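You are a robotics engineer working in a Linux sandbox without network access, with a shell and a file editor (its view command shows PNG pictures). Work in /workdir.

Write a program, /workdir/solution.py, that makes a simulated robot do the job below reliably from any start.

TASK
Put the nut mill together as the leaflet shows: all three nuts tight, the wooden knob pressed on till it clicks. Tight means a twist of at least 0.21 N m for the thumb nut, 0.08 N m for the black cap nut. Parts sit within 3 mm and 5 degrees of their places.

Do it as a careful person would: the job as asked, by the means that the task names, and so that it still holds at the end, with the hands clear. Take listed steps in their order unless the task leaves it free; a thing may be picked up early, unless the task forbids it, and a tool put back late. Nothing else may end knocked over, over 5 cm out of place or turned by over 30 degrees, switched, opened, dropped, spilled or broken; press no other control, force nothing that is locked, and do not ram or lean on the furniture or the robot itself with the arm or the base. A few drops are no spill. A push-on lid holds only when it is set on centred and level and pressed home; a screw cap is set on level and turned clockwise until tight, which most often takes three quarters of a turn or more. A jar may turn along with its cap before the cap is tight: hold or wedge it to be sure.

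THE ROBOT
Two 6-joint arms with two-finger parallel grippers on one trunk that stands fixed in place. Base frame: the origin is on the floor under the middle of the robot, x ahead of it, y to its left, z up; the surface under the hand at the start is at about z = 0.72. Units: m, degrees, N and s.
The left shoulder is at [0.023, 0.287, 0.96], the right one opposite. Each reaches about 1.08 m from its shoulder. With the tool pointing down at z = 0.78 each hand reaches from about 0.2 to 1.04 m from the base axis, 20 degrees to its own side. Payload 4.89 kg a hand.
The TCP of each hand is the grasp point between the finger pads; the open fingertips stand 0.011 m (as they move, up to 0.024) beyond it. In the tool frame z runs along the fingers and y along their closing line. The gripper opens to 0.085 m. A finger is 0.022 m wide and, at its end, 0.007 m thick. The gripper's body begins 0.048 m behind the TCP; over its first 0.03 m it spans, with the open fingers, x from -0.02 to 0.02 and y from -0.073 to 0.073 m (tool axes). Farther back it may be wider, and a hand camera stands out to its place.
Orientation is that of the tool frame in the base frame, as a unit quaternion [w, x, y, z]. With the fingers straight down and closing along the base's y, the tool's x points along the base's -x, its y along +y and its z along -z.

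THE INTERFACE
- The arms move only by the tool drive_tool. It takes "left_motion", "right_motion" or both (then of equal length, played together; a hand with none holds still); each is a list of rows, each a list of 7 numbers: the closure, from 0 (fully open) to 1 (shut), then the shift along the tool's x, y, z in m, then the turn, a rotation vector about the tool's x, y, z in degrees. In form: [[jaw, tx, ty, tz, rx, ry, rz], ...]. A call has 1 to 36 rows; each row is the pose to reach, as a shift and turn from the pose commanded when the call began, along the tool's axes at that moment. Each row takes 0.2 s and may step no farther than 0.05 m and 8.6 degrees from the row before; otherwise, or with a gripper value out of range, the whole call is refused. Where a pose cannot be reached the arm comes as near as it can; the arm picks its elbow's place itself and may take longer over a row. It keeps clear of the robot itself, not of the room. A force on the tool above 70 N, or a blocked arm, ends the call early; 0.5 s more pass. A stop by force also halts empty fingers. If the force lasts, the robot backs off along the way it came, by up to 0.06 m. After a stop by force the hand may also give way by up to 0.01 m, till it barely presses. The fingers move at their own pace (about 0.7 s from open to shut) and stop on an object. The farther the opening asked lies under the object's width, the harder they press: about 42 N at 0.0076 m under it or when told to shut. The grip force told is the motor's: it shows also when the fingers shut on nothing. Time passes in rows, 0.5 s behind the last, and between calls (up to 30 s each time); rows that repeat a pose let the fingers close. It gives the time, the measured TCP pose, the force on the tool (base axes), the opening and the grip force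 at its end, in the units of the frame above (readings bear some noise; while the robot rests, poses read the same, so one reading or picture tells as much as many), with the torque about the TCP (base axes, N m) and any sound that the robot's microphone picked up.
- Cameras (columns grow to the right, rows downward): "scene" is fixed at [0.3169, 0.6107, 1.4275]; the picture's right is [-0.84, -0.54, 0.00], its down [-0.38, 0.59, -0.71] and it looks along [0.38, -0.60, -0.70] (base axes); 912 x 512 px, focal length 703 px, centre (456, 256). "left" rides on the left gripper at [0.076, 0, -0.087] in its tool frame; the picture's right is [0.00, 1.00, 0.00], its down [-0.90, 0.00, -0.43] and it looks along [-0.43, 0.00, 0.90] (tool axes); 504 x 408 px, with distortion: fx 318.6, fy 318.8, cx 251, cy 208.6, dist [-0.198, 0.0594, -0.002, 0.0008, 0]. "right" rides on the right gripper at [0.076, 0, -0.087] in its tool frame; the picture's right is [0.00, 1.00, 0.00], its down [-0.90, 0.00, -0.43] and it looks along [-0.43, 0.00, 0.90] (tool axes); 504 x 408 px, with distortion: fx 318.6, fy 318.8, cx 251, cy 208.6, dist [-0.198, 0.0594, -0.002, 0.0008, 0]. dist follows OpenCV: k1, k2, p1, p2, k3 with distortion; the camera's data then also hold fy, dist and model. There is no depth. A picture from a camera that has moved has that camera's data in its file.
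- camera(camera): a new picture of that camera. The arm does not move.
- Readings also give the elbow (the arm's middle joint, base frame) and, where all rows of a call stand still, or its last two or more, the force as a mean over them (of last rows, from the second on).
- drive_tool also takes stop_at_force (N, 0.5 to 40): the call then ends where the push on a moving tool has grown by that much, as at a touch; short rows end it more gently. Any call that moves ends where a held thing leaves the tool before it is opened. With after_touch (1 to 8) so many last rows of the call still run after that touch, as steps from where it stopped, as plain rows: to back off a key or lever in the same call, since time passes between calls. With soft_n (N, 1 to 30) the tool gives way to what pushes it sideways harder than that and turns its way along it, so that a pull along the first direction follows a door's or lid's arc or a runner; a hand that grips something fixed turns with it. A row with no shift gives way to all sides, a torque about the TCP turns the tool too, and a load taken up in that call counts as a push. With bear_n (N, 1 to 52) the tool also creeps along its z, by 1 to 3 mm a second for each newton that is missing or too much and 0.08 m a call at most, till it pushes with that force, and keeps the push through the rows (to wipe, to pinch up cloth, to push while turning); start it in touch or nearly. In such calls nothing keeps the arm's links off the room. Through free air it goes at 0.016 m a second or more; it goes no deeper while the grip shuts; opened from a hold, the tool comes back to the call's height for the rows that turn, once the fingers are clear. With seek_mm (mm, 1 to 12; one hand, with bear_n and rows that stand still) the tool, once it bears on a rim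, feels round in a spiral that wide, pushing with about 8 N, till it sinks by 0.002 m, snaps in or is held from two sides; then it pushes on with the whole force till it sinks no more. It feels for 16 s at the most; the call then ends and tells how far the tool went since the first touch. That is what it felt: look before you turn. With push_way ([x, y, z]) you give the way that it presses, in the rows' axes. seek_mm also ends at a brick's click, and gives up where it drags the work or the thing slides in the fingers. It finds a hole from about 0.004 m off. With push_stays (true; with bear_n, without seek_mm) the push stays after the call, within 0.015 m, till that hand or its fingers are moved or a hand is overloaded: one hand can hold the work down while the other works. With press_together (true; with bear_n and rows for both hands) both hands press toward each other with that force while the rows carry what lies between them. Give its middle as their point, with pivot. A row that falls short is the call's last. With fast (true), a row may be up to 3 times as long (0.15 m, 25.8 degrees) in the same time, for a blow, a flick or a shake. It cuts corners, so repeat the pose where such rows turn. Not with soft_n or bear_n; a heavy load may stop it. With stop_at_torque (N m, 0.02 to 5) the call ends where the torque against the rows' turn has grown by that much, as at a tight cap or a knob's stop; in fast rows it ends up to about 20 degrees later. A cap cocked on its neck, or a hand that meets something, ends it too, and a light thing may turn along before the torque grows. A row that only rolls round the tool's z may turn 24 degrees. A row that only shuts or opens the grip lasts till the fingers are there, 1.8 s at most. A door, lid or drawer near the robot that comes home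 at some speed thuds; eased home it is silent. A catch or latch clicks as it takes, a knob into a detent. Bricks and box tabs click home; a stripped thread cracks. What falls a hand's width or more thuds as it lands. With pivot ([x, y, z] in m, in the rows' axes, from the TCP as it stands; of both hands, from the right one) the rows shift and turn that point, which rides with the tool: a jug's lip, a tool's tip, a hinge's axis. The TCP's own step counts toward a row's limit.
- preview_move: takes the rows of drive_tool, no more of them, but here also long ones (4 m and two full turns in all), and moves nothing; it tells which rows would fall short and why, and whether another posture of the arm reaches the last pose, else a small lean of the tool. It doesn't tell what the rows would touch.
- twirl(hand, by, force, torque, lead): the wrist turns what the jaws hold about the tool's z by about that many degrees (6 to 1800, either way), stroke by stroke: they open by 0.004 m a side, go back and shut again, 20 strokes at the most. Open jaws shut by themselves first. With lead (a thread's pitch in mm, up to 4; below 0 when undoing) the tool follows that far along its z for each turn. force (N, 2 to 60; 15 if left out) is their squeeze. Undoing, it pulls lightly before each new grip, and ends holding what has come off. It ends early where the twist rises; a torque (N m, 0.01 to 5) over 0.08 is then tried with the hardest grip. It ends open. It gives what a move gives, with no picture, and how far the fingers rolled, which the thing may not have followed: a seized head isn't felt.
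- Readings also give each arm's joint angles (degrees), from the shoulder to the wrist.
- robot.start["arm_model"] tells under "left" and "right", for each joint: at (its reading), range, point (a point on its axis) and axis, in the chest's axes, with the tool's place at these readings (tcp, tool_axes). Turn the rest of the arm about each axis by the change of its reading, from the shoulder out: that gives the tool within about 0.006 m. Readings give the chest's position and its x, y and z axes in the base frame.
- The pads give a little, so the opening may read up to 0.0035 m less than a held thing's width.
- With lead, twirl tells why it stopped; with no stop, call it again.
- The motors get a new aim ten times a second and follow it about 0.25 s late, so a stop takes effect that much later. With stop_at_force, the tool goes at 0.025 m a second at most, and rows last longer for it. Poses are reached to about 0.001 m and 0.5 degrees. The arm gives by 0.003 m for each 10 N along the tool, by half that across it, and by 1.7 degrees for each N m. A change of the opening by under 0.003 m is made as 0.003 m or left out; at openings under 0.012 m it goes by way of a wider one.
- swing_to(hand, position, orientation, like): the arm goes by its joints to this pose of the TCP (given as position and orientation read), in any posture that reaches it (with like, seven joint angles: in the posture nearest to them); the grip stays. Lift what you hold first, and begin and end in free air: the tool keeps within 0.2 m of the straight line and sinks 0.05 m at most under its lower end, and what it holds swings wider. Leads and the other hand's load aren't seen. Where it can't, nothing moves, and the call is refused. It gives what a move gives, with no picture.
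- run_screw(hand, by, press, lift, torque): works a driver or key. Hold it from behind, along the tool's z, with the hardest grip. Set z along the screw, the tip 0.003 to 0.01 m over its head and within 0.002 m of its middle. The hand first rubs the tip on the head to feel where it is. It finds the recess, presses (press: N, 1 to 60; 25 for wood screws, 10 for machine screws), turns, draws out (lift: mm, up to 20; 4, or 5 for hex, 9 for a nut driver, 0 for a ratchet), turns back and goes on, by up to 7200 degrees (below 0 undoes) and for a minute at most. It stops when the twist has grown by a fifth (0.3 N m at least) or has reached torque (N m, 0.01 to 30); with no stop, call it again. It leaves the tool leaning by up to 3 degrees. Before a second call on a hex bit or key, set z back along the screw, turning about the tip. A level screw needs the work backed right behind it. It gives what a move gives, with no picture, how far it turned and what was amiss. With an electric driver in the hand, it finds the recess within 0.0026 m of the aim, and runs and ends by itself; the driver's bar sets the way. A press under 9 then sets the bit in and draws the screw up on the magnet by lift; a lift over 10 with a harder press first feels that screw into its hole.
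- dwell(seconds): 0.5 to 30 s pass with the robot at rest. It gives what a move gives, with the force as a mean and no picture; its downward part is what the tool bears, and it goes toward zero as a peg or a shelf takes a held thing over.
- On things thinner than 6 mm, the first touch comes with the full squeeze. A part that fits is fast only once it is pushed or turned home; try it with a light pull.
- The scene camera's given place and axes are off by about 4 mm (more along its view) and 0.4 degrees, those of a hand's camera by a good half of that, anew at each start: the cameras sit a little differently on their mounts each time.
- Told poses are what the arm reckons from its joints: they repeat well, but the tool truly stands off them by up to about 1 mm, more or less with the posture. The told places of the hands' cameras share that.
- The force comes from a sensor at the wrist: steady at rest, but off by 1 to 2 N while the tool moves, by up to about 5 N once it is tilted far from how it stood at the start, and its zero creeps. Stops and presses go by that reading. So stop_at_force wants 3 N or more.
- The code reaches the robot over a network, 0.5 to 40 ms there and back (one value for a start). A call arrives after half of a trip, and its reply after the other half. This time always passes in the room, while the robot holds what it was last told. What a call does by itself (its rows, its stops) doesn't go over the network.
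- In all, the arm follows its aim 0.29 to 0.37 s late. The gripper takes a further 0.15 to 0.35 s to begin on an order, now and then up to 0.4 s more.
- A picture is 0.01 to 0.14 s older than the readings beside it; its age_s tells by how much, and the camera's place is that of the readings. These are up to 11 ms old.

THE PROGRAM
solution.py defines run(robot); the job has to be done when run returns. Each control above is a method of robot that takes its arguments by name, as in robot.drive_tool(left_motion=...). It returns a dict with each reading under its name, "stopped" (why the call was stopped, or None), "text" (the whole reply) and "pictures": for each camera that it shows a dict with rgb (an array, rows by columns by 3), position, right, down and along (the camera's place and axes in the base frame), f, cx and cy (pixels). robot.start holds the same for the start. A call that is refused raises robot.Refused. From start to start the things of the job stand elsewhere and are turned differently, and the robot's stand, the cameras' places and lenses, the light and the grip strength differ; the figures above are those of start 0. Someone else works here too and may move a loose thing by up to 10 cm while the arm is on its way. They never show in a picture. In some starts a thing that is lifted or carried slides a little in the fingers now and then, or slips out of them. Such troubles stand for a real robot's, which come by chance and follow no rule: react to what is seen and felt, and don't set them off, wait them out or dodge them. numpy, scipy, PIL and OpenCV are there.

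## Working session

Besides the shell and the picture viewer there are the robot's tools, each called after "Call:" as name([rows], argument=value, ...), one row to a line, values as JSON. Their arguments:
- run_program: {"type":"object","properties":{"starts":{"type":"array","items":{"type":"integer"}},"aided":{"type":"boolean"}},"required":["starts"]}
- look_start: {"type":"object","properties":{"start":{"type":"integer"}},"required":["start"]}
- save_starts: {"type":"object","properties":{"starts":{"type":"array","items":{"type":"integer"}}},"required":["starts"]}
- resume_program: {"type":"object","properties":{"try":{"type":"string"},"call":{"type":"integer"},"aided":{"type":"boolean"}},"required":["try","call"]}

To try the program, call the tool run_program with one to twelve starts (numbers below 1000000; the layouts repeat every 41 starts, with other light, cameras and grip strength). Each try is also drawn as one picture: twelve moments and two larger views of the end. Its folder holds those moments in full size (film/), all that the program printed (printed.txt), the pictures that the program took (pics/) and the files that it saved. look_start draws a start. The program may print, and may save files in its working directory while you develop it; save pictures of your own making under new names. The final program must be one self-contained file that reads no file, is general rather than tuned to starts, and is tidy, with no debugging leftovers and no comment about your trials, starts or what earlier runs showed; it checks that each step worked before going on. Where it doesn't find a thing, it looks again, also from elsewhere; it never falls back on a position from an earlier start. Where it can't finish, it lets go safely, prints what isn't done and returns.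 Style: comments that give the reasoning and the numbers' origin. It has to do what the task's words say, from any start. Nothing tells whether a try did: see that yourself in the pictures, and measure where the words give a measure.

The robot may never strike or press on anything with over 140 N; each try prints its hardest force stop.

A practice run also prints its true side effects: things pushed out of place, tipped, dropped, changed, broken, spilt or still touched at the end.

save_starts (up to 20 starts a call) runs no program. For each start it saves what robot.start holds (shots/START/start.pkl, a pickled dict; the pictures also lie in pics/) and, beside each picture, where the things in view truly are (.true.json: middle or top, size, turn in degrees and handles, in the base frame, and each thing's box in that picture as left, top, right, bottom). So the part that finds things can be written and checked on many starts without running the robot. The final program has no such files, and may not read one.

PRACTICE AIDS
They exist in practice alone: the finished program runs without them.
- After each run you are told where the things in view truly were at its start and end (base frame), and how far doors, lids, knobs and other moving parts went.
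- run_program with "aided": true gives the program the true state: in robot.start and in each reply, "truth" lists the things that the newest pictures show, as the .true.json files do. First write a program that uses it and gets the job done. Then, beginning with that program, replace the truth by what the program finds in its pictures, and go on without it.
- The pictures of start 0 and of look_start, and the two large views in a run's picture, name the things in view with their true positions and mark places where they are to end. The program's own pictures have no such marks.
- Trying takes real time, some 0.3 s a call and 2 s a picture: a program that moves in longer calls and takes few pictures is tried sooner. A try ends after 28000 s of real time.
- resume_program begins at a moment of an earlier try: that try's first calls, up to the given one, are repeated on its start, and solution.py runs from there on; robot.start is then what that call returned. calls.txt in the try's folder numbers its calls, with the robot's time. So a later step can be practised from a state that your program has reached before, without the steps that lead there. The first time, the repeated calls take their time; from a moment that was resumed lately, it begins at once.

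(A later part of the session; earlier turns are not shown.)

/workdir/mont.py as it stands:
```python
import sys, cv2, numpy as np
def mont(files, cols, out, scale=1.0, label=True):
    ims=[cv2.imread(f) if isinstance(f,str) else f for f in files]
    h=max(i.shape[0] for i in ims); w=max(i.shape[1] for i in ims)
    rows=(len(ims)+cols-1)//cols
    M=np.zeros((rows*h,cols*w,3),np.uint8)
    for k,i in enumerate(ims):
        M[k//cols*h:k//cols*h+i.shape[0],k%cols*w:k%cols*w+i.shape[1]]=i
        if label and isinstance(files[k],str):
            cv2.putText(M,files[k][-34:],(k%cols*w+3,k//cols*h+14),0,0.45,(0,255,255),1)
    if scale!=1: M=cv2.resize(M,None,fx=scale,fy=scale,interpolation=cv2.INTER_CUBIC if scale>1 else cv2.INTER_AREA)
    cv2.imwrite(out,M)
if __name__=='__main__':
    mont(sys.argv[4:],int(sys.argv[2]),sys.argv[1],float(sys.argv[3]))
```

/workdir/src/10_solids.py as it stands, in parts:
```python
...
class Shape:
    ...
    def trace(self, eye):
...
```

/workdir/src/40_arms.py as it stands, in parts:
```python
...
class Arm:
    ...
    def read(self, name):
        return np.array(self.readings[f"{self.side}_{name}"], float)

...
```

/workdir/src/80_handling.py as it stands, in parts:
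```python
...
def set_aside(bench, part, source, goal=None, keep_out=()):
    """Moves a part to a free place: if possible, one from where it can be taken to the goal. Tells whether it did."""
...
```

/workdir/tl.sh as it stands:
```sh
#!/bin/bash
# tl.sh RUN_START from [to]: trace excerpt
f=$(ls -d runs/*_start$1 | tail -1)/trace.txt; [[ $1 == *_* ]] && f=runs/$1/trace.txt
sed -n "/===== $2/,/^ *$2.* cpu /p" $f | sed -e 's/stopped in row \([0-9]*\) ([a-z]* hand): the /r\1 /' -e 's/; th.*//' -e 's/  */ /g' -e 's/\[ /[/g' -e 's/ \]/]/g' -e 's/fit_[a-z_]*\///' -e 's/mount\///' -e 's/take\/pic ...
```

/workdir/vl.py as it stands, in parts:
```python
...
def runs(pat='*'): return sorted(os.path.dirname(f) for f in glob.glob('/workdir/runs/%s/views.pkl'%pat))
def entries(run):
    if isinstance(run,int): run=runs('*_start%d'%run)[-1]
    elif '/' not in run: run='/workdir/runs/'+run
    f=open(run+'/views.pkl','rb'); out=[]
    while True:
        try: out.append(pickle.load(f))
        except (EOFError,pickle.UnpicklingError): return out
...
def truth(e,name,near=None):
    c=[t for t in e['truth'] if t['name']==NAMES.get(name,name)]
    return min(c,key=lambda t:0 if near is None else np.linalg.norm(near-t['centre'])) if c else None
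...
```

```bash
cd /workdir && ./tl.sh 239 "crank" 200 | grep -v "overview\|park/go" | sed -n '18,200p' | cut -c1-190 | tail -75
```

```text
1014.6 r [464.8 -13.1 47.2] off [0.7 0.5 0.6] 0.3d F [-0.2 -0.5 -1.5] Mz 0.00 gap 0.0 take/tip_over 
1016.2 r [465.6 -13.8 106.7] off [-0.1 -0. 0.1] 0.2d F [-0.4 -0.5 -1.6] Mz -0.01 gap 0.0 take/tip_over/back_off 
1017.5 r [464. -26.2 136.8] off [0.4 0.2 -0.4] 0.4d F [-0.4 -0.9 -1.8] Mz 0.01 gap 0.0 take/locate/look_closely/close_views/look_at 
1019.4 r [463.8 -26.2 136.9] off [0.2 0.3 -0.1] 0.2d F [-0.5 -0.4 -1.5] Mz 0.01 gap 84.8 take/locate/look_closely/close_views/look_at/set_jaws 
1022.1 r [416.6 53.5 116.] off [0.2 0.1 0.4] 0.3d F [-0.7 1.1 -1.7] Mz 0.12 gap 84.8 take/locate/look_closely/close_views/look_at 
 settle crank [113, 114] score 0.08 [464.9 -25.1 16.6] ERR [10.4 11.3 1.6] tilt 99/93
 settle crank [113, 114] score 0.48 [476.4 -35. 15.1] ERR [0.1 0.2 0.1] tilt 93/93
 found crank score 0.48 [608.1 -523.8 738.1] yaw 115 ERR [0.1 0.2 0.1] tilt 93/93
 PLAN crank right cost 9.8/7.7 width 8 lean 33 -> 60 grip [85. -15.6 36.9]
1037.8 r [468.9 -103.4 83.5] off [-0.2 0.1 -0.] 0.4d F [-0.2 -2.7 -0.1] Mz 0.23 gap 19.5 take/set_aside/pick/pick/go 
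 fit crank pick [115] score 0.36 moved [-0.5 -0.3 -0.] 0.0d ERR [-0.4 -0.1 0.1] tilt 93/93
1041.0 r [449.7 -76.5 33.8] off [0.3 0.1 0.2] 0.2d F [-0.4 -2.8 -0.6] Mz 0.23 gap 19.5 take/set_aside/pick/pick/close_in 
1042.3 r [449.7 -76.4 34.] off [0.4 0.1 0.4] 0.3d F [-0.4 -2.5 0.1] Mz 0.23 gap 8.0 take/set_aside/pick/pick/set_jaws 
 load crank 116 score 0.38 moved [0. 0.1 0.1] ERR [-0.4 0.2 -0.] tilt 94/93
1051.2 r [-14.1 -45.9 237.4] off [0.1 -0.3 1.2] 0.3d F [-0.4 -3.5 -0.7] Mz 0.51 gap 8.0 take/set_aside/put_down/carry/carry/go 
1055.5 r [-170.5 -34.9 69.6] off [1.1 0. 0.7] 0.1d F [-0.6 -3.3 -0.3] Mz 0.56 gap 8.0 take/set_aside/put_down/carry/carry/go 
1058.2 r [-170.1 -35.8 45.3] off [0.2 -0.4 4.4] 0.2d F [-0.1 -2.6 1.1] Mz 0.51 gap 8.0 take/set_aside/put_down STOP r10 force on the tool 
1059.5 r [-170.1 -35.8 45.3] off [0. 0. 0.] 0.0d F [-0.6 -2.8 0.6] Mz 0.50 gap 19.5 take/set_aside/put_down/let_go/set_jaws 
1060.9 r [-168.8 -88.1 75.] off [-0.1 -0.5 0.3] 0.0d F [0. -3.2 0.3] Mz 0.53 gap 19.5 take/set_aside/put_down/let_go/back_off 
1072.4 l [-213.3 -48.1 141.4] off [-0.8 -0.8 -0.9] 0.4d F [-0.2 1.1 -0.1] Mz 0.02 gap 37.6 take/locate/look_closely/close_views/look_at 
1073.8 l [-213.2 -48.1 141.5] off [-0.4 -0.5 -0.3] 0.2d F [-0.3 1.5 0.1] Mz 0.01 gap 85.1 take/locate/look_closely/close_views/look_at/set_jaws 
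1076.6 l [-262.9 33.7 121.9] off [-0.5 0.1 -0.1] 0.2d F [0.6 0.7 0.2] Mz 0.01 gap 85.1 take/locate/look_closely/close_views/look_at 
 settle crank [117, 118] score 0.43 [-214.9 -19.7 22.5] ERR [0.2 0.4 1.] tilt 0/0
 PLAN crank right cost 1.0/0.6 width 26 lean 0 -> 0 grip [36. -0. 25.6]
1087.1 r [-219.2 -20.6 93.5] off [-0.9 0.2 -1.] 0.4d F [-0.3 -0.9 -1.3] Mz 0.02 gap 19.5 pick/go 
1088.6 r [-219.1 -20.8 93.3] off [-0.6 0. -0.7] 0.2d F [-0.8 -0.8 -1.2] Mz 0.01 gap 37.6 pick/go/set_jaws 
 fit crank pick [119] score 0.62 moved [0.1 0. -0.] 0.0d ERR [0.3 0.4 1.] tilt 0/0
1091.8 r [-219.4 -20.6 34.3] off [-1. 0.1 -0.2] 0.2d F [-0.9 -1.1 -1.] Mz 0.02 gap 37.6 pick/close_in 
1093.1 r [-219.5 -20.8 34.5] off [-1.1 0.2 -0.] 0.2d F [-1.3 -0.9 -0.4] Mz 0.03 gap 25.6 pick/set_jaws 
 load crank 120 score 0.50 moved [-0.2 1. -0.] ERR [0.3 0.7 -0.] tilt 0/0
1099.7 r [36. 0.9 250.1] off [1. 0. -0.4] 0.3d F [-0.5 -0.5 -1.6] Mz 0.02 gap 25.6 insert/carry/carry/go 
 reload crank 121 score 0.59/0.61 moved [0. 0. -0.1] 0.1d ERR [0.5 0.5 1.] tilt 0/0
 fit mill body refit_mill [121] score 0.43 moved [0.2 0.7 0.] 0.2d ERR [0.5 0.9 -0.] tilt 0/0
1104.2 r [36.5 0.6 217.4] off [0.6 -0.3 18.] 0.4d F [-0.8 -0.9 0.6] Mz 0.02 gap 25.3 insert/slide STOP r14 force on the tool 
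1107.9 r [38.4 0.7 211.9] off [0. -2. -5.5] 0.9d F [-0.7 -1.4 0.2] Mz 0.02 gap 25.3 insert/slide/press STOP stopped in row 3 (right hand): it sank and bears again, or is held from two sides
1109.2 r [38.6 0.8 211.8] off [0.1 -0.1 12.4] 0.3d F [-0.9 -0.8 0.] Mz 0.03 gap 25.3 insert/slide STOP r4 force on the tool 
1118.1 r [43. 2.6 210.7] off [1.6 -4.5 -1.] 0.8d F [-1.7 1.3 -1.3] Mz 0.06 gap 25.3 insert/slide/press STOP stopped in row 3 (right hand): it sank and bears again, or is held from two sides
1120.2 r [38.4 1.1 244.6] off [0.4 0. 0.2] 0.2d F [-0.5 -0.7 -2.4] Mz -0.01 gap 25.3 insert/slide 
1121.5 r [36.8 0.1 250.3] off [0.1 -0.7 -0.1] 0.2d F [-0.3 -1. -2.3] Mz 0.01 gap 25.3 insert/carry/carry/go 
 reload crank 122 score 0.13/0.40 moved [1.2 -0.1 1.5] 17.1d ERR [-0.3 -2.7 3.7] tilt 17/18
 fit mill body refit_mill [122] score 0.44 moved [-0.2 -0.1 -0.] 0.1d ERR [0.3 0.7 -0.] tilt 0/0
1126.4 r [31.4 1.5 219.] off [0.9 -0.1 20.3] 0.3d F [-0.6 -0.3 -1.2] Mz 0.07 gap 25.3 insert/slide STOP r17 force on the tool 
1130.0 r [32.7 1. 213.8] off [-0.5 -1.3 -5.2] 1.1d F [-0.9 -0.4 0.4] Mz 0.06 gap 25.3 insert/slide/press STOP stopped in row 3 (right hand): it sank and bears again, or is held from two side
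1131.3 r [33. 1. 213.7] off [-0. -0.2 15.] 0.4d F [-0.7 -0.1 -0.7] Mz 0.06 gap 25.3 insert/slide STOP r4 force on the tool 
1139.5 r [37.5 2.7 212.8] off [1.5 -4.6 -0.9] 1.2d F [-2. 2. -2.1] Mz 0.09 gap 25.3 insert/slide/press STOP stopped in row 3 (right hand): it sank and bears again, or is held from two sides
1141.6 r [33.4 1.3 244.] off [0.2 -0.8 -0.6] 0.1d F [-0.3 0.1 -2.2] Mz 0.02 gap 25.3 insert/slide 
1142.8 r [31.3 0.4 249.7] off [0.4 -0.1 0.] 0.2d F [-0.5 0. -2.2] Mz 0.04 gap 25.3 insert/carry/carry/go 
 reload crank 123 score 0.23/0.45 moved [1.2 0.2 2.8] 26.1d ERR [-0.4 -3. 5.1] tilt 26/18
 fit mill body refit_mill [123] score 0.61 moved [0.1 -0.4 -0.1] 0.1d ERR [0.4 0.3 -0.1] tilt 0/0
1148.3 r [24.5 0.2 213.1] off [0.7 0.1 18.4] 0.3d F [-0.6 0.6 0.3] Mz 0.12 gap 25.3 insert/slide STOP r18 force on the tool 
1159.8 r [27.1 0.4 201.6] off [0.1 -2.7 -11.5] 1.4d F [-0.9 1. 0.5] Mz 0.14 gap 25.3 insert/slide/press STOP stopped in row 3 (right hand): it sank and bears again, or is held from two sides
1161.0 r [26.8 0.6 201.5] off [0.2 0.3 6.8] 0.4d F [-1.1 0.7 -0.5] Mz 0.16 gap 25.3 insert/slide STOP r3 force on the tool 
1178.3 r [25.3 -0.8 201.5] off [-1.4 1.6 0.] 0.7d F [2.6 -1.4 5.] Mz 0.04 gap 25.3 insert/slide/press {'the right tool went since the first touch': '[-0.0014, 0.0017, 0.0003]'}
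1180.5 r [27.6 -0.4 237.6] off [-0.9 -0.5 -3.] 0.5d F [-0.6 1. -2.6] Mz 0.10 gap 25.3 insert/slide 
TROUBLE the crank doesn't go in insert
TROUBLE the right hand has no clear way recover/put_down/carry/carry/go
1184.4 r [27.1 -0.9 201.8] off [-0.8 0.1 142.6] 0.3d F [-0.9 1.2 0.2] Mz 0.17 gap 25.3 recover STOP r9 force on the tool 
1185.6 r [27.1 -1. 201.7] off [-0.1 -0. -0.1] 0.0d F [-0.7 0.9 -0.8] Mz 0.15 gap 38.1 recover/let_go/set_jaws 
1187.1 r [-14.2 -0.1 245.7] off [0. 0.5 -0.1] 0.0d F [-0.9 0.7 -1.1] Mz 0.14 gap 38.1 recover/let_go/back_off 
1189.0 r [-112.2 -47.1 269.5] off [-0.4 -0.5 0.7] 0.2d F [-1.1 0. -0.9] Mz 0.19 gap 38.1 check_mill/look_at 
1190.4 r [-112.1 -47.1 269.5] off [-0.2 -0.3 0.4] 0.1d F [-1. 0.4 -1.3] Mz 0.19 gap 85.1 check_mill/look_at/set_jaws 
 fit mill body refit_mill [124] score 0.45 moved [0.5 0. -0.] 0.2d ERR [0.9 0.3 -0.1] tilt 0/0
1194.1 r [-0.1 0.3 262.9] off [0.3 0.1 -0.1] 0.3d F [-0.2 -0.4 -1.4] Mz 0.01 gap 22.4 square_shaft/go_to_easiest 
 fit mill body refit_mill [125] score 0.51 moved [-0.5 -0.2 -0.] 0.1d ERR [0.4 0.1 -0.1] tilt 0/0
1197.5 r [-0.6 0.6 211.4] off [0.6 0.6 8.4] 0.2d F [0. -0.9 0.8] Mz 0.02 gap 22.4 square_shaft/close_in STOP r12 force on the tool 
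TROUBLE a finger met something square_shaft/close_in
1198.9 r [0.3 -0.2 271.1] off [-1. -0.9 -0.3] 0.1d F [-0.6 -0.7 -1.8] Mz -0.01 gap 22.4 recover/back_off 
1200.4 r [72. 9.1 292.9] off [-0.1 -0.3 -0.4] 0.5d F [0. 0. -1.3] Mz 0.00 gap 22.4 check_mill/look_at 
1202.3 r [72. 9.1 292.8] off [-0. -0.1 -0.3] 0.2d F [-0.3 -0.4 -1.3] Mz 0.00 gap 85.1 check_mill/look_at/set_jaws 
 fit mill body refit_mill [126] score 0.37 moved [0.1 0.3 -0.] 0.0d ERR [0.5 0.4 -0.2] tilt 0/0
1204.9 r [0. -0.1 263.4] off [-0.1 -0. 0.4] 0.3d F [0. -0.3 -1.] Mz 0.02 gap 22.4 square_shaft/go_to_easiest 
 fit mill body refit_mill [127] score 0.51 moved [-0.2 -0.3 -0.] 0.0d ERR [0.2 0.1 -0.2] tilt 0/0
1208.4 r [-0.2 0.3 211.6] off [0.3 0.2 8.6] 0.3d F [0. -0.2 0.5] Mz 0.01 gap 22.4 square_shaft/close_in STOP r13 force on the tool 
TROUBLE a finger met something square_shaft/close_in
 crank cpu 42 rss 306 mounts 
```

```bash
cd /workdir && ./tl.sh 239 "crank" 200 | head -16; for s in 213 214 218 233 235 237 238 240 241; do echo "== $s"; ./tl.sh $s "crank" 200 | grep "square_shaft/set_jaws\|insert/slide\|reload" | sed 's/off.*Mz [-0-9.]*//' | cut -c1-110 | head -9; done; python - <<'EOF'
import re
s=open('/workdir/runs/024_start239/trace.txt').read()
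print(re.findall(r'.*set_aside.*',s)[:0])
EOF
```

```text
===== crank
 910.0 r [0.3 0.5 261.8] off [0.4 -0.4 -1.2] 0.3d F [-0.4 -0.8 -1.8] Mz -0.01 gap 22.4 square_shaft/go_to_easiest 
 fit mill body refit_mill [98] score 0.62 moved [0. -0.6 0.] 0.0d ERR [0.3 -0.1 -0.1] tilt 0/0
 913.4 r [-0.3 0.5 202.] off [0.5 0.3 -1.] 0.3d F [-0.4 -1.1 -0.7] Mz 0.01 gap 22.4 square_shaft/close_in 
 914.9 r [-0.3 0.3 202.1] off [0.3 0.3 -0.9] 0.4d F [-0.7 -1.1 -0.7] Mz 0.01 gap 8.3 square_shaft/set_jaws 
 915.7 r [-0.4 0.4 202.5] off [0.4 0.4 -0.5] 0.4d F [-0.2 -0.3 -1.2] Mz 0.00 gap 8.3 square_shaft 
 917.0 r [-0.3 0.3 202.8] off [0.1 0.1 0.1] 0.2d F [-0.9 -1.1 -1.] Mz 0.00 gap 21.6 square_shaft/set_jaws 
 918.4 r [0.1 0.4 262.7] off [0.1 -0.3 -0.1] 0.1d F [-0.5 -0.9 -1.3] Mz -0.01 gap 21.6 square_shaft/back_off 
 921.9 r [457.7 -3.6 140.6] off [1.6 -0.2 0.5] 0.2d F [-0.5 -0.9 -1.4] Mz -0.01 gap 21.6 locate/look_closely/close_views/look_at 
 923.3 r [457.5 -3.5 140.7] off [0.9 0.1 0.2] 0.1d F [-0.3 -0.6 -1.4] Mz 0.00 gap 85.1 locate/look_closely/close_views/look_at/set_jaws 
 926.0 r [377.5 -53. 121.9] off [0. -0.1 0.5] 0.5d F [-1. -0.7 -1.2] Mz 0.19 gap 85.1 locate/look_closely/close_views/look_at 
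 settle crank [99, 100] score 0.60 [432.7 -12.4 22.5] ERR [-0.4 -0.2 0.3] tilt 7/7
 PLAN crank right cost 1.0/0.3 width 26 lean 8 -> 15 grip [46.5 0. 21.9]
 932.2 r [420.2 -10.8 91.5] off [0.8 -0.1 0.5] 0.3d F [-1.1 -0.4 -1.3] Mz 0.03 gap 38.1 pick/go 
 fit crank pick [101] score 0.67 moved [0.1 -0.1 0.] 0.0d ERR [-0.3 -0.4 0.3] tilt 7/7
 935.6 r [428.2 -12.3 31.6] off [-0.2 -0.2 0.] 0.3d F [-0.8 -0.3 -0.8] Mz 0.03 gap 38.1 pick/close_in 
== 213
 955.2 r [-0.2 0.3 202.6]  gap 11.2 square_shaft/set_jaws 
 957.5 r [-0.2 0.2 203.]  gap 22.0 square_shaft/set_jaws 
 960.3 r [0.5 -0.2 203.3]  gap 8.4 square_shaft/set_jaws 
 963.4 r [0.5 -0.1 203.3]  gap 22.0 square_shaft/set_jaws 
 reload crank 108 score 0.53/0.54 moved [0.1 0. 0.4] 0.9d ERR [-0.2 0.2 -0.5] tilt 1/1
 995.3 r [29.6 0.1 200.4]  gap 26.0 insert/slide 
 reload crank 109 score 0.58/0.58 moved [0.1 0. 0.2] 0.6d ERR [-0.2 0.7 0.4] tilt 1/0
== 214
 927.5 r [0. 0.4 203.1]  gap 8.4 square_shaft/set_jaws 
 929.7 r [-0.1 -0.1 203.1]  gap 21.7 square_shaft/set_jaws 
 reload crank 104 score 0.63/0.64 moved [0. -0. -0.2] 0.1d ERR [-0.3 1. 0.5] tilt 0/1
 963.1 r [-0.4 -28.3 204.5]  gap 25.9 insert/slide 
 reload crank 105 score 0.51/0.52 moved [0.1 -0. -0.] 0.3d ERR [-0.5 0.9 0.2] tilt 0/1
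== 218
 871.6 r [0.1 -0.1 203.3]  gap 8.3 square_shaft/set_jaws 
 873.8 r [0.3 0. 203.4]  gap 21.5 square_shaft/set_jaws 
 919.6 r [-0.4 -0.2 203.5]  gap 8.3 square_shaft/set_jaws 
 921.8 r [-0.3 -0.2 203.6]  gap 21.5 square_shaft/set_jaws 
 reload crank 113 score 0.58/0.59 moved [0. 0. -0.1] 0.4d ERR [0. 0.7 1.4] tilt 0/0
 974.0 r [30.4 1.1 196.3]  gap 26.1 insert/slide 
 reload crank 114 score 0.53/0.53 moved [0. -0. -0.1] 0.2d ERR [-0.5 0.2 1.5] tilt 0/0
== 233
1131.6 r [-0.3 0.5 202.7]  gap 8.4 square_shaft/set_jaws 
1133.7 r [-0.1 -0.1 202.9]  gap 22.0 square_shaft/set_jaws 
 reload crank 135 score 0.53/0.54 moved [0. -0. -0.1] 0.1d ERR [0.5 -0.2 0.4] tilt 0/0
1222.7 r [-0.2 -36.3 201.6]  gap 25.5 insert/slide 
 reload crank 136 score 0.54/0.54 moved [0. -0. -0.] 0.2d ERR [0.7 -0. 0.4] tilt 1/1
== 235
 761.1 r [-0. 0. 203.1]  gap 11.5 square_shaft/set_jaws 
 763.3 r [-0.1 0. 203.1]  gap 21.5 square_shaft/set_jaws 
 766.3 r [-0.1 0.1 202.2]  gap 8.5 square_shaft/set_jaws 
 769.3 r [-0.1 0.1 203.3]  gap 21.8 square_shaft/set_jaws 
 813.8 r [0.3 0.4 203.5]  gap 8.5 square_shaft/set_jaws 
 816.0 r [0.2 0.4 203.5]  gap 21.8 square_shaft/set_jaws 
 925.9 r [-0.4 0.4 203.]  gap 8.5 square_shaft/set_jaws 
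 928.2 r [0.4 -0.4 203.]  gap 21.8 square_shaft/set_jaws 
1054.5 r [-0.8 0.4 203.3]  gap 8.5 square_shaft/set_jaws 
== 237
1194.7 r [-0. -0.1 203.]  gap 8.5 square_shaft/set_jaws 
1196.8 r [-0. -0.1 203.]  gap 21.5 square_shaft/set_jaws 
 reload crank 141 score 0.51/0.51 moved [-0. 0. 0.2] 0.4d ERR [0.5 -0.1 0.7] tilt 0/0
1234.3 r [-17.7 0.9 196.9]  gap 27.2 insert/slide 
 reload crank 142 score 0.54/0.56 moved [-0.1 -0. 0.1] 0.3d ERR [0.3 0.2 -0.] tilt 0/0
== 238
 923.7 r [-0.2 0.1 202.9]  gap 8.5 square_shaft/set_jaws 
 925.7 r [-0.2 0.1 202.9]  gap 22.0 square_shaft/set_jaws 
 965.5 r [-0.5 -0.4 203.3]  gap 8.5 square_shaft/set_jaws 
 967.4 r [0.3 0.1 203.1]  gap 22.0 square_shaft/set_jaws 
 reload crank 125 score 0.48/0.50 moved [0. 0. -0.1] 0.1d ERR [-0.1 0.7 -0.5] tilt 0/1
1025.1 r [43.2 0.9 195.6]  gap 24.8 insert/slide 
 reload crank 126 score 0.47/0.48 moved [-0. 0. -0.1] 0.6d ERR [0. 0.7 -0.1] tilt 1/1
== 240
 915.4 r [-0.3 -0.1 202.4]  gap 8.4 square_shaft/set_jaws 
 917.5 r [-0.5 -0.2 203.6]  gap 21.6 square_shaft/set_jaws 
 reload crank 111 score 0.51/0.51 moved [-0. 0. -0.] 0.2d ERR [0.2 0.5 0.2] tilt 0/0
 951.6 r [0.2 -36.8 199.4]  gap 25.2 insert/slide 
 reload crank 112 score 0.53/0.54 moved [0.1 -0. 0.] 0.6d ERR [0.5 0.2 0.1] tilt 1/1
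== 241
 853.5 r [0.6 -0.1 203.1]  gap 8.4 square_shaft/set_jaws 
 855.7 r [0.6 -0.2 203.1]  gap 22.0 square_shaft/set_jaws 
 reload crank 100 score 0.50/0.53 moved [-0.1 0. -0.1] 0.3d ERR [-0. 0.9 -0.6] tilt 1/1
 889.1 r [36.3 0.2 205.7]  gap 25.2 insert/slide STOP r18 force on the tool 
 906.4 r [37.1 2. 205.1]  gap 25.2 insert/slide/press {'the right tool went since the first touch': '[0.0016, 
 908.7 r [35.9 -0.1 239.5]  gap 25.2 insert/slide 
 reload crank 101 score 0.22/0.56 moved [2.1 -0. 1.7] 15.6d ERR [0.2 0.7 2.] tilt 15/18
 915.0 r [31.7 1.1 206.7]  gap 25.2 insert/slide STOP r19 force on the tool 
 932.3 r [29.8 1.3 205.5]  gap 25.2 insert/slide/press {'the right tool went since the first touch': '[0.0002,
[]
```

```bash
cd /workdir && for s in 241 235; do echo == $s; ./tl.sh $s "crank" 200 | grep "square_shaft\|insert/slide\|reload\|PLAN\|TROUBLE\|let_go/set\|best" | sed 's/stopped in row//' | cut -c1-150 | tail -22; done; grep -n "insert/slide" runs/024_start239/trace.txt | sed -n '1,12p' | cut -c1-150
```

```text
== 241
 PLAN crank right cost 0.1/0.0 width 26 lean 0 -> 0 grip [36. -0. 21.1]
 reload crank 100 score 0.50/0.53 moved [-0.1 0. -0.1] 0.3d ERR [-0. 0.9 -0.6] tilt 1/1
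 889.1 r [36.3 0.2 205.7] off [-0. -0.1 10.7] 0.3d F [-0.9 0.1 0.3] Mz 0.00 gap 25.2 insert/slide STOP r18 force on the tool 
 906.4 r [37.1 2. 205.1] off [1.8 -0.9 -0.6] 2.2d F [-0.6 -0.6 8.5] Mz -0.04 gap 25.2 insert/slide/press {'the right tool went since the first touch':
 908.7 r [35.9 -0.1 239.5] off [-0.3 0.3 -3.9] 1.2d F [-0.5 -0.2 -0.9] Mz -0.02 gap 25.2 insert/slide 
 reload crank 101 score 0.22/0.56 moved [2.1 -0. 1.7] 15.6d ERR [0.2 0.7 2.] tilt 15/18
 915.0 r [31.7 1.1 206.7] off [0.4 0.2 12.1] 0.3d F [-1.6 -0.5 1.7] Mz 0.06 gap 25.2 insert/slide STOP r19 force on the tool 
 932.3 r [29.8 1.3 205.5] off [0.3 1.9 -1.2] 2.8d F [1.8 -4.2 7.9] Mz -0.07 gap 25.2 insert/slide/press {'the right tool went since the first touch': 
 934.6 r [31.6 -1.4 239.1] off [-2.1 0.3 -3.9] 0.7d F [-1.2 -0.7 -0.4] Mz 0.03 gap 25.2 insert/slide 
 reload crank 102 score 0.46/0.62 moved [-0.3 -0. 1.9] 3.9d ERR [-0. 1.3 0.5] tilt 4/5
 941.6 r [30.4 -0.9 196.6] off [-0.4 0.6 0.6] 0.2d F [-1.2 -0.3 3.5] Mz 0.06 gap 25.2 insert/slide 
 reload crank 103 score 0.58/0.58 moved [0. 0. -0.] 0.5d ERR [0.5 0.7 -0.1] tilt 1/1
 944.9 r [30.3 -0.8 194.7] off [-0.3 0.7 -1.3] 0.2d F [-0.9 -0.1 0.5] Mz 0.05 gap 38.0 let_go/set_jaws 
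 best crank shown [104] score 0.60 moved [-0.1 -0.5 -2.9] 1.9d ERR [0.6 1.4 1.4] tilt 2/5
 best crank find_crank [126] score 0.35 moved [-38. 50.5 -0.5] 102.6d ERR [0.7 0.6 1.9] tilt 0/3
 best crank find_crank [126] score 0.53 moved [-0.3 -0.8 -0.1] 1.2d ERR [0.4 -0.2 1.9] tilt 1/3
 best crank find_crank [128] score 0.32 moved [-3.8 0.2 -0.9] 5.9d ERR [-0.1 1. 1.6] tilt 1/2
 best crank find_crank [128] score 0.43 moved [0.1 0.1 -0.] 0.2d ERR [0. 1.1 1.6] tilt 1/2
 best crank find_crank [130] score 0.35 moved [-0.1 -0.4 -0.6] 1.0d ERR [0.9 1.3 2.] tilt 1/2
 best crank find_crank [130] score 0.49 moved [-0.5 0. -0.2] 1.0d ERR [0.3 1.3 1.8] tilt 1/2
 best crank find_crank [139] score 0.28 moved [-0. 0.4 1.2] 1.8d ERR [0.6 2.1 3.9] tilt 2/2
 best crank find_crank [139] score 0.62 moved [-0. -0.3 0.1] 0.3d ERR [0.5 1.8 4.] tilt 2/2
== 235
1023.9 r [-178.5 18.8 40.9] off [-0. -0. -0.1] 0.0d F [0.3 -0.8 1.] Mz 0.03 gap 40.0 take/clear_away/set_aside/put_down/let_go/set_jaws 
TROUBLE no grip suits the crank take
1049.7 r [-0.1 -0.2 263.3] off [-0.2 0.1 0.4] 0.1d F [0.2 -0.3 0.5] Mz 0.00 gap 22.6 square_shaft/go_to_easiest 
1053.2 r [-0.8 0.4 203.3] off [0.4 0.8 0.3] 0.4d F [0.2 -0.9 0.7] Mz 0.01 gap 22.6 square_shaft/close_in 
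1054.5 r [-0.8 0.4 203.3] off [0.4 0.8 0.3] 0.4d F [0.2 -0.7 0.4] Mz 0.01 gap 8.5 square_shaft/set_jaws 
1055.4 r [0.4 0.2 203.3] off [0.1 -0.4 0.3] 0.4d F [0.2 0.6 0.6] Mz 0.03 gap 8.5 square_shaft 
1056.7 r [0.4 0.2 203.3] off [0.1 -0.2 0.1] 0.2d F [0.4 -0.2 0.6] Mz 0.01 gap 21.8 square_shaft/set_jaws 
1058.4 r [0.5 -0.2 263.6] off [-0.3 -0. 0.4] 0.1d F [-0.1 -0.6 -0.2] Mz -0.02 gap 21.8 square_shaft/back_off 
 PLAN crank right cost 2.4/1.6 width 26 lean 24 -> 0 grip [30. 0. 29.1]
 reload crank 128 score 0.58/0.59 moved [0. -0. -0.] 0.1d ERR [0.3 -0.3 0.2] tilt 0/0
1109.6 r [30.4 -0.3 205.] off [-0.4 0. 1.9] 0.4d F [0.7 -0.2 2.8] Mz 0.02 gap 25.9 insert/slide 
 reload crank 129 score 0.63/0.63 moved [0.1 -0. 0.] 0.7d ERR [0.3 -0.5 1.] tilt 1/1
1112.7 r [30.7 -0.3 203.2] off [-0.4 -0.3 0.1] 0.4d F [0.3 0.3 0.8] Mz 0.02 gap 31.8 let_go/set_jaws 
 best crank shown [130] score 0.57 moved [-0.6 -1.3 -0.9] 4.9d ERR [0. 0.3 3.3] tilt 5/6
 best crank find_crank [140] score 0.41 moved [-18.5 5. 0.5] 28.0d ERR [0. 1.5 2.8] tilt 1/2
 best crank find_crank [140] score 0.55 moved [0. -0.3 -0.2] 0.3d ERR [0. 1.2 2.6] tilt 1/2
 best crank find_crank [142] score 0.48 moved [-4.2 0.4 -0.2] 5.5d ERR [0.4 1.8 2.1] tilt 0/2
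 best crank find_crank [142] score 0.61 moved [-0.1 -0. -0.] 0.3d ERR [0.3 1.8 2.1] tilt 0/2
 best crank find_crank [144] score 0.38 moved [-0.3 -0.3 -0.3] 0.5d ERR [1.5 1.2 1.9] tilt 0/2
 best crank find_crank [144] score 0.49 moved [-0.3 0.1 -0.1] 0.6d ERR [1.2 1.2 1.9] tilt 0/2
 best crank find_crank [153] score 0.31 moved [-0.5 0.3 0.9] 1.3d ERR [0.7 0.4 3.1] tilt 1/2
 best crank find_crank [153] score 0.67 moved [-0.1 -0.3 0.1] 0.3d ERR [0.6 0. 3.2] tilt 2/2
76: 167.2 r [ -22.2 -106.6   72.1] off [-0.6 -0.3  0.7] 0.2d F [ 0.   0.  -1.2] Mz 0.01 gap 8.0 fit_drawer/insert_drawer/insert/slide  
119: 261.8 l [ -0.5  -0.7 111.9] off [-0.9  0.2  3.3] 0.6d F [-0.1 -0.5  0. ] Mz 0.00 gap 57.6 mount/insert/slide  
146: 308.8 r [ 43.2 -22.4 156.6] off [-0.5 -0.1  3.4] 0.1d F [-2.6 -1.6  5.4] Mz 0.00 gap 2.9 mount/insert/slide  
192: 413.3 l [  4.3 -16.3 149.4] off [-0.1 -0.   1.2] 0.3d F [-1.3  0.5  1. ] Mz -0.05 gap 12.0 mount/insert/slide  
268: 527.2 r [  0.2   0.3 164.1] off [ 0.2 -0.1  1.7] 0.3d F [0.1 0.4 2. ] Mz 0.01 gap 32.0 fit_bridge/mount/insert/slide  
269:       view 66 fit_bridge/mount/insert/slide
299: 571.1 l [ 63.2  -0.6 188.6] off [-0.2 -0.2  2. ] 0.3d F [-1.3  2.3  3. ] Mz 0.01 gap 28.8 fit_thumb_nut/mount/insert/slide  
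400: 719.0 l [-62.2  -0.8 188.3] off [-0.2 -0.7  2.2] 0.2d F [-2.   1.6  5.7] Mz -0.01 gap 28.5 fit_thumb_nut/mount/insert/slide  
503: 866.4 r [ -0.    0.  177.4] off [-0.1 -0.1  3. ] 0.3d F [-1.8 -2.   5.5] Mz 0.02 gap 27.2 fit_bush/mount/insert/slide  
530: 903.2 r [ -0.3   1.2 187.4] off [0.7 0.1 2.6] 0.3d F [-2.7 -1.9  5.5] Mz -0.01 gap 22.1 mount/insert/slide  
644:1104.2 r [ 36.5   0.6 217.4] off [ 0.6 -0.3 18. ] 0.4d F [-0.8 -0.9  0.6] Mz 0.02 gap 25.3 fit_crank/mount/insert/slide STOP stopped in row 14 (ri
645:1107.9 r [ 38.4   0.7 211.9] off [ 0.  -2.  -5.5] 0.9d F [-0.7 -1.4  0.2] Mz 0.02 gap 25.3 fit_crank/mount/insert/slide/press STOP stopped in row 
```

```bash
cd /workdir && for f in runs/02[0-4]*/trace.txt; do n=$(basename $(dirname $f)); awk -v n=$n '/===== crank$/{on=1} /===== cap nut/{on=0} on&&/square_shaft\/set_jaws/{match($0,/gap [0-9.]+/); g=substr($0,RSTART+4,RLENGTH-4); if(g<15) G=G" "g} on&&/PLAN crank/{P=$0} on&&/insert\/slide/&&!done{match($0,/\[[^]]*\]/); pos=substr($0,RSTART,RLENGTH); match($0,/off \[[^]]*\]/); o=substr($0,RSTART,RLENGTH); match(P,/lean.*/); print n,G,"|",substr(P,RSTART),pos,o,($0~/STOP/?"STOP":""); done=1}' $f; done | sed 's/  */ /g; s/_start/ /'
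```

```text
020 56 | lean 18 -> 0 grip [42. 0. 25.6] [-42.3 0.9 202.2] off [0.1 0.3 0.2] 
020 57 | lean 0 -> 0 grip [42. -0. 21.1] [ 41.9 1. 197. ] off [0.9 0.1 2.1] 
020 65 | lean 0 -> 0 grip [42. 0. 25.6] [ -0.7 42.8 201.5] off [0.5 0.8 1.7] 
020 67 | lean 0 -> 0 grip [42. 0. 25.6] [ 42.2 0.7 201.5] off [ 0.9 -0.1 1.2] 
021 120 | lean 0 -> 0 grip [42. -0. 21.1] [ 0.4 -41.5 196.1] off [0.1 0.2 1.3] 
021 121 | lean 10 -> 0 grip [42. 0. 24.1] [ 0.5 42. 201.2] off [-0.2 -0. 3.1] 
021 82 | lean 0 -> 0 grip [42. 0. 24.1] [-41.7 0.3 200.4] off [0.4 0. 2. ] 
021 88 | lean 0 -> 0 grip [42. 0. 24.1] [ 0.9 -42.6 198.5] off [ 0.4 -0.1 0.9] 
021 89 | lean 0 -> 0 grip [42. 0. 25.6] [ -0.3 -42.4 201. ] off [-0.8 -0. 1.7] 
021 92 | lean 0 -> 0 grip [42. 0. 25.6] [ -0.1 42.8 200.8] off [1. 0. 0.9] 
021 96 | lean 0 -> 0 grip [42. 0. 25.6] [ 0.2 42.2 199.6] off [ 0.8 -0.1 1.8] 
022 124 | lean 0 -> 0 grip [42. 0. 21.1] [-42.2 0.2 196.1] off [ 0.3 -0.2 1.2] 
022 125 | lean 0 -> 0 grip [36. -0. 24.1] [ 0. -35.3 199.5] off [0.8 0.2 1.6] 
022 127 | lean 0 -> 0 grip [36. -0. 21.1] [ 36.2 0.7 196.5] off [0.5 0.1 1.4] 
022 128 | lean 0 -> 0 grip [36. -0. 27.1] [ 0.2 -35.3 202.6] off [ 0.6 -0.1 1.6] 
022 134 | lean 20 -> 0 grip [30. 0. 25.6] [ -1. -30.5 201.9] off [ 0.5 -0.3 1.8] 
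022 141 | lean 7 -> 0 grip [30. 0. 21.1] [ 0.7 31. 197.2] off [0.5 0.6 1.7] 
022 144 | lean 0 -> 0 grip [36. 0. 21.1] [ 0.7 -36. 197.6] off [0.8 0. 2. ] 
022 145 | lean 0 -> 0 grip [36. -0. 21.1] [-38.7 -0.6 195.3] off [0.7 0.1 1.5] 
022 146 11.9 | lean 0 -> 0 grip [36. -0. 21.1] [ 36. 0.7 196.2] off [0.3 0.1 1.4] 
022 154 11.2 | lean 0 -> 0 grip [36. 0. 21.1] [ -0.1 -36.3 196.4] off [ 0.1 -0.5 1.6] 
022 160 | lean 0 -> 0 grip [30. 0. 24.1] [ 29.8 -0.1 200.6] off [-0.4 -0.2 2.1] 
022 163 | lean 19 -> 0 grip [30. 0. 29.1] [ 0.4 30.1 204.8] off [ 0.3 -0.1 1.8] 
023 176 | lean 0 -> 0 grip [30. 0. 25.6] [ 29.2 0.5 200.5] off [0.5 0.5 1.4] 
024 213 11.2 | lean 0 -> 0 grip [30. 0. 24.1] [ 29.6 0.1 200.4] off [0.1 0.3 2.5] 
024 214 | lean 16 -> 0 grip [30. 0. 29.1] [ -0.4 -28.3 204.5] off [1.6 0.4 1.9] 
024 218 | lean 8 -> 0 grip [30. -0. 21.] [ 30.4 1.1 196.3] off [ 0.8 -0.2 2. ] 
024 233 | lean 0 -> 0 grip [36. -0. 25.6] [ -0.2 -36.3 201.6] off [-0.5 0.4 1.5] 
024 235 11.5 | lean 24 -> 0 grip [30. 0. 29.1] [ 30.4 -0.3 205. ] off [-0.4 0. 1.9] 
024 237 | lean 0 -> 0 grip [18. 0. 20.9] [-17.7 0.9 196.9] off [ 1.2 -0.1 2. ] 
024 238 | lean 0 -> 0 grip [42. -0. 21.1] [ 43.2 0.9 195.6] off [ 0.6 -0.4 0.8] 
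024 239 | lean 0 -> 0 grip [36. -0. 25.6] [ 36.5 0.6 217.4] off [ 0.6 -0.3 18. ] STOP
024 240 | lean 0 -> 0 grip [36. -0. 24.1] [ 0.2 -36.8 199.4] off [-0.3 -0.2 1.4] 
024 241 | lean 0 -> 0 grip [36. -0. 21.1] [ 36.3 0.2 205.7] off [-0. -0.1 10.7] STOP
```

```bash
cd /workdir && python - <<'EOF'
import cv2
im=cv2.imread('runs/024_start239/film.png'); print(im.shape)
cv2.imwrite('v/a.png',cv2.resize(im[600:,:],None,fx=1.25,fy=1.25,interpolation=cv2.INTER_CUBIC))
EOF
./tl.sh 239 bush 170 | grep "PLAN\|reload\|slide\|best" | cut -c1-150; ./tl.sh 239 collar 170 | grep "PLAN\|reload\|slide\|best"| cut -c1-150;  ./tl.sh 239 crank 170 | grep "square_shaft/set_jaws\|tip_over \|TROUBLE" | cut -c1-150
cat > t69.py <<'EOF'
from vl import *
for r in runs('02[0-4]*'):
    E=entries(r)
    for e in E:
        if e['load'] and e['load'][0]=='crank' and e['where'].endswith('insert'):
            s,m,c=truth(e,'grinding shaft'),truth(e,'mill body'),truth(e,'crank')
            if s and m and c:
                y=[k for k in s if 'turn' in k or 'yaw' in k][0]
                print(r[-12:],'shaft-mill %.0f'%((s[y]-m[y]+45)%90-45),'crank-mill %.0f'%((c[y]-m[y]+45)%90-45),'shaft tilt',s.get('tilt'),(np.array(s['centre'])-m['centre'])[:2]*1000)
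EOF
python t69.py
```

```text
(1000, 1280, 3)
 best grinding shaft along_shaft [84, 85] score 0.32 moved [-0.5 -0.5 -0.] 0.4d ERR [-0. 0.1 0.5] tilt 0/0
 PLAN bush right cost 1.2/0.7 width 27 lean 0 -> 0 grip [-0. 0. 30.3]
 reload bush 90 score 0.42/0.43 moved [0. -0. 0.] 0.0d ERR [-0.4 0.5 -0.2] tilt 0/0
 866.4 r [-0. 0. 177.4] off [-0.1 -0.1 3.] 0.3d F [-1.8 -2. 5.5] Mz 0.02 gap 27.2 insert/slide 
 best bush shown [91] score 0.70 moved [0.1 -0.2 0.] 0.7d ERR [0.4 0.6 0.7] tilt 0/0
 PLAN collar right cost 1.3/0.8 width 24 lean 0 -> 0 grip [-0. 0. 25.7]
 reload collar 96 score 0.03/0.56 moved [-0.1 0. -2.9] 1.3d ERR [-0. 0.2 -0.1] tilt 1/0
 903.2 r [-0.3 1.2 187.4] off [0.7 0.1 2.6] 0.3d F [-2.7 -1.9 5.5] Mz -0.01 gap 22.1 insert/slide 
 best collar shown [97] score 0.63 moved [-0.4 -0.5 1.6] 1.7d ERR [-0.2 -0.5 2.1] tilt 2/0
 914.9 r [-0.3 0.3 202.1] off [0.3 0.3 -0.9] 0.4d F [-0.7 -1.1 -0.7] Mz 0.01 gap 8.3 square_shaft/set_jaws 
 917.0 r [-0.3 0.3 202.8] off [0.1 0.1 0.1] 0.2d F [-0.9 -1.1 -1.] Mz 0.00 gap 21.6 square_shaft/set_jaws 
TROUBLE test drop of the crank insert/carry
 955.6 r [-0.1 -0.2 202.9] off [-0.2 0.1 -0.1] 0.3d F [-0.5 -1. -1.1] Mz 0.01 gap 8.3 square_shaft/set_jaws 
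 957.7 r [-0.1 -0.2 202.9] off [-0.1 0.1 -0.] 0.4d F [-0.5 -1.3 -1.1] Mz 0.00 gap 21.6 square_shaft/set_jaws 
1014.6 r [464.8 -13.1 47.2] off [0.7 0.5 0.6] 0.3d F [-0.2 -0.5 -1.5] Mz 0.00 gap 0.0 take/tip_over 
TROUBLE the crank doesn't go in insert
TROUBLE the right hand has no clear way recover/put_down/carry/carry/go
TROUBLE a finger met something square_shaft/close_in
TROUBLE a finger met something square_shaft/close_in
/020_start56 shaft-mill 0 crank-mill -1 shaft tilt 0 [0. 0.]
021_start120 shaft-mill -1 crank-mill 0 shaft tilt 0 [ 1. -1.]
021_start121 shaft-mill -1 crank-mill -1 shaft tilt 0 [0. 0.]
/021_start82 shaft-mill -1 crank-mill 0 shaft tilt 0 [ 0. -1.]
/021_start88 shaft-mill -1 crank-mill -1 shaft tilt 0 [0. 0.]
/021_start92 shaft-mill -1 crank-mill 0 shaft tilt 0 [0. 0.]
/021_start96 shaft-mill 0 crank-mill 0 shaft tilt 0 [1. 0.]
022_start163 shaft-mill -1 crank-mill -1 shaft tilt 0 [0. 1.]
024_start213 shaft-mill 0 crank-mill 0 shaft tilt 0 [ 0. -1.]
024_start240 shaft-mill 1 crank-mill 0 shaft tilt 0 [0. 0.]
```

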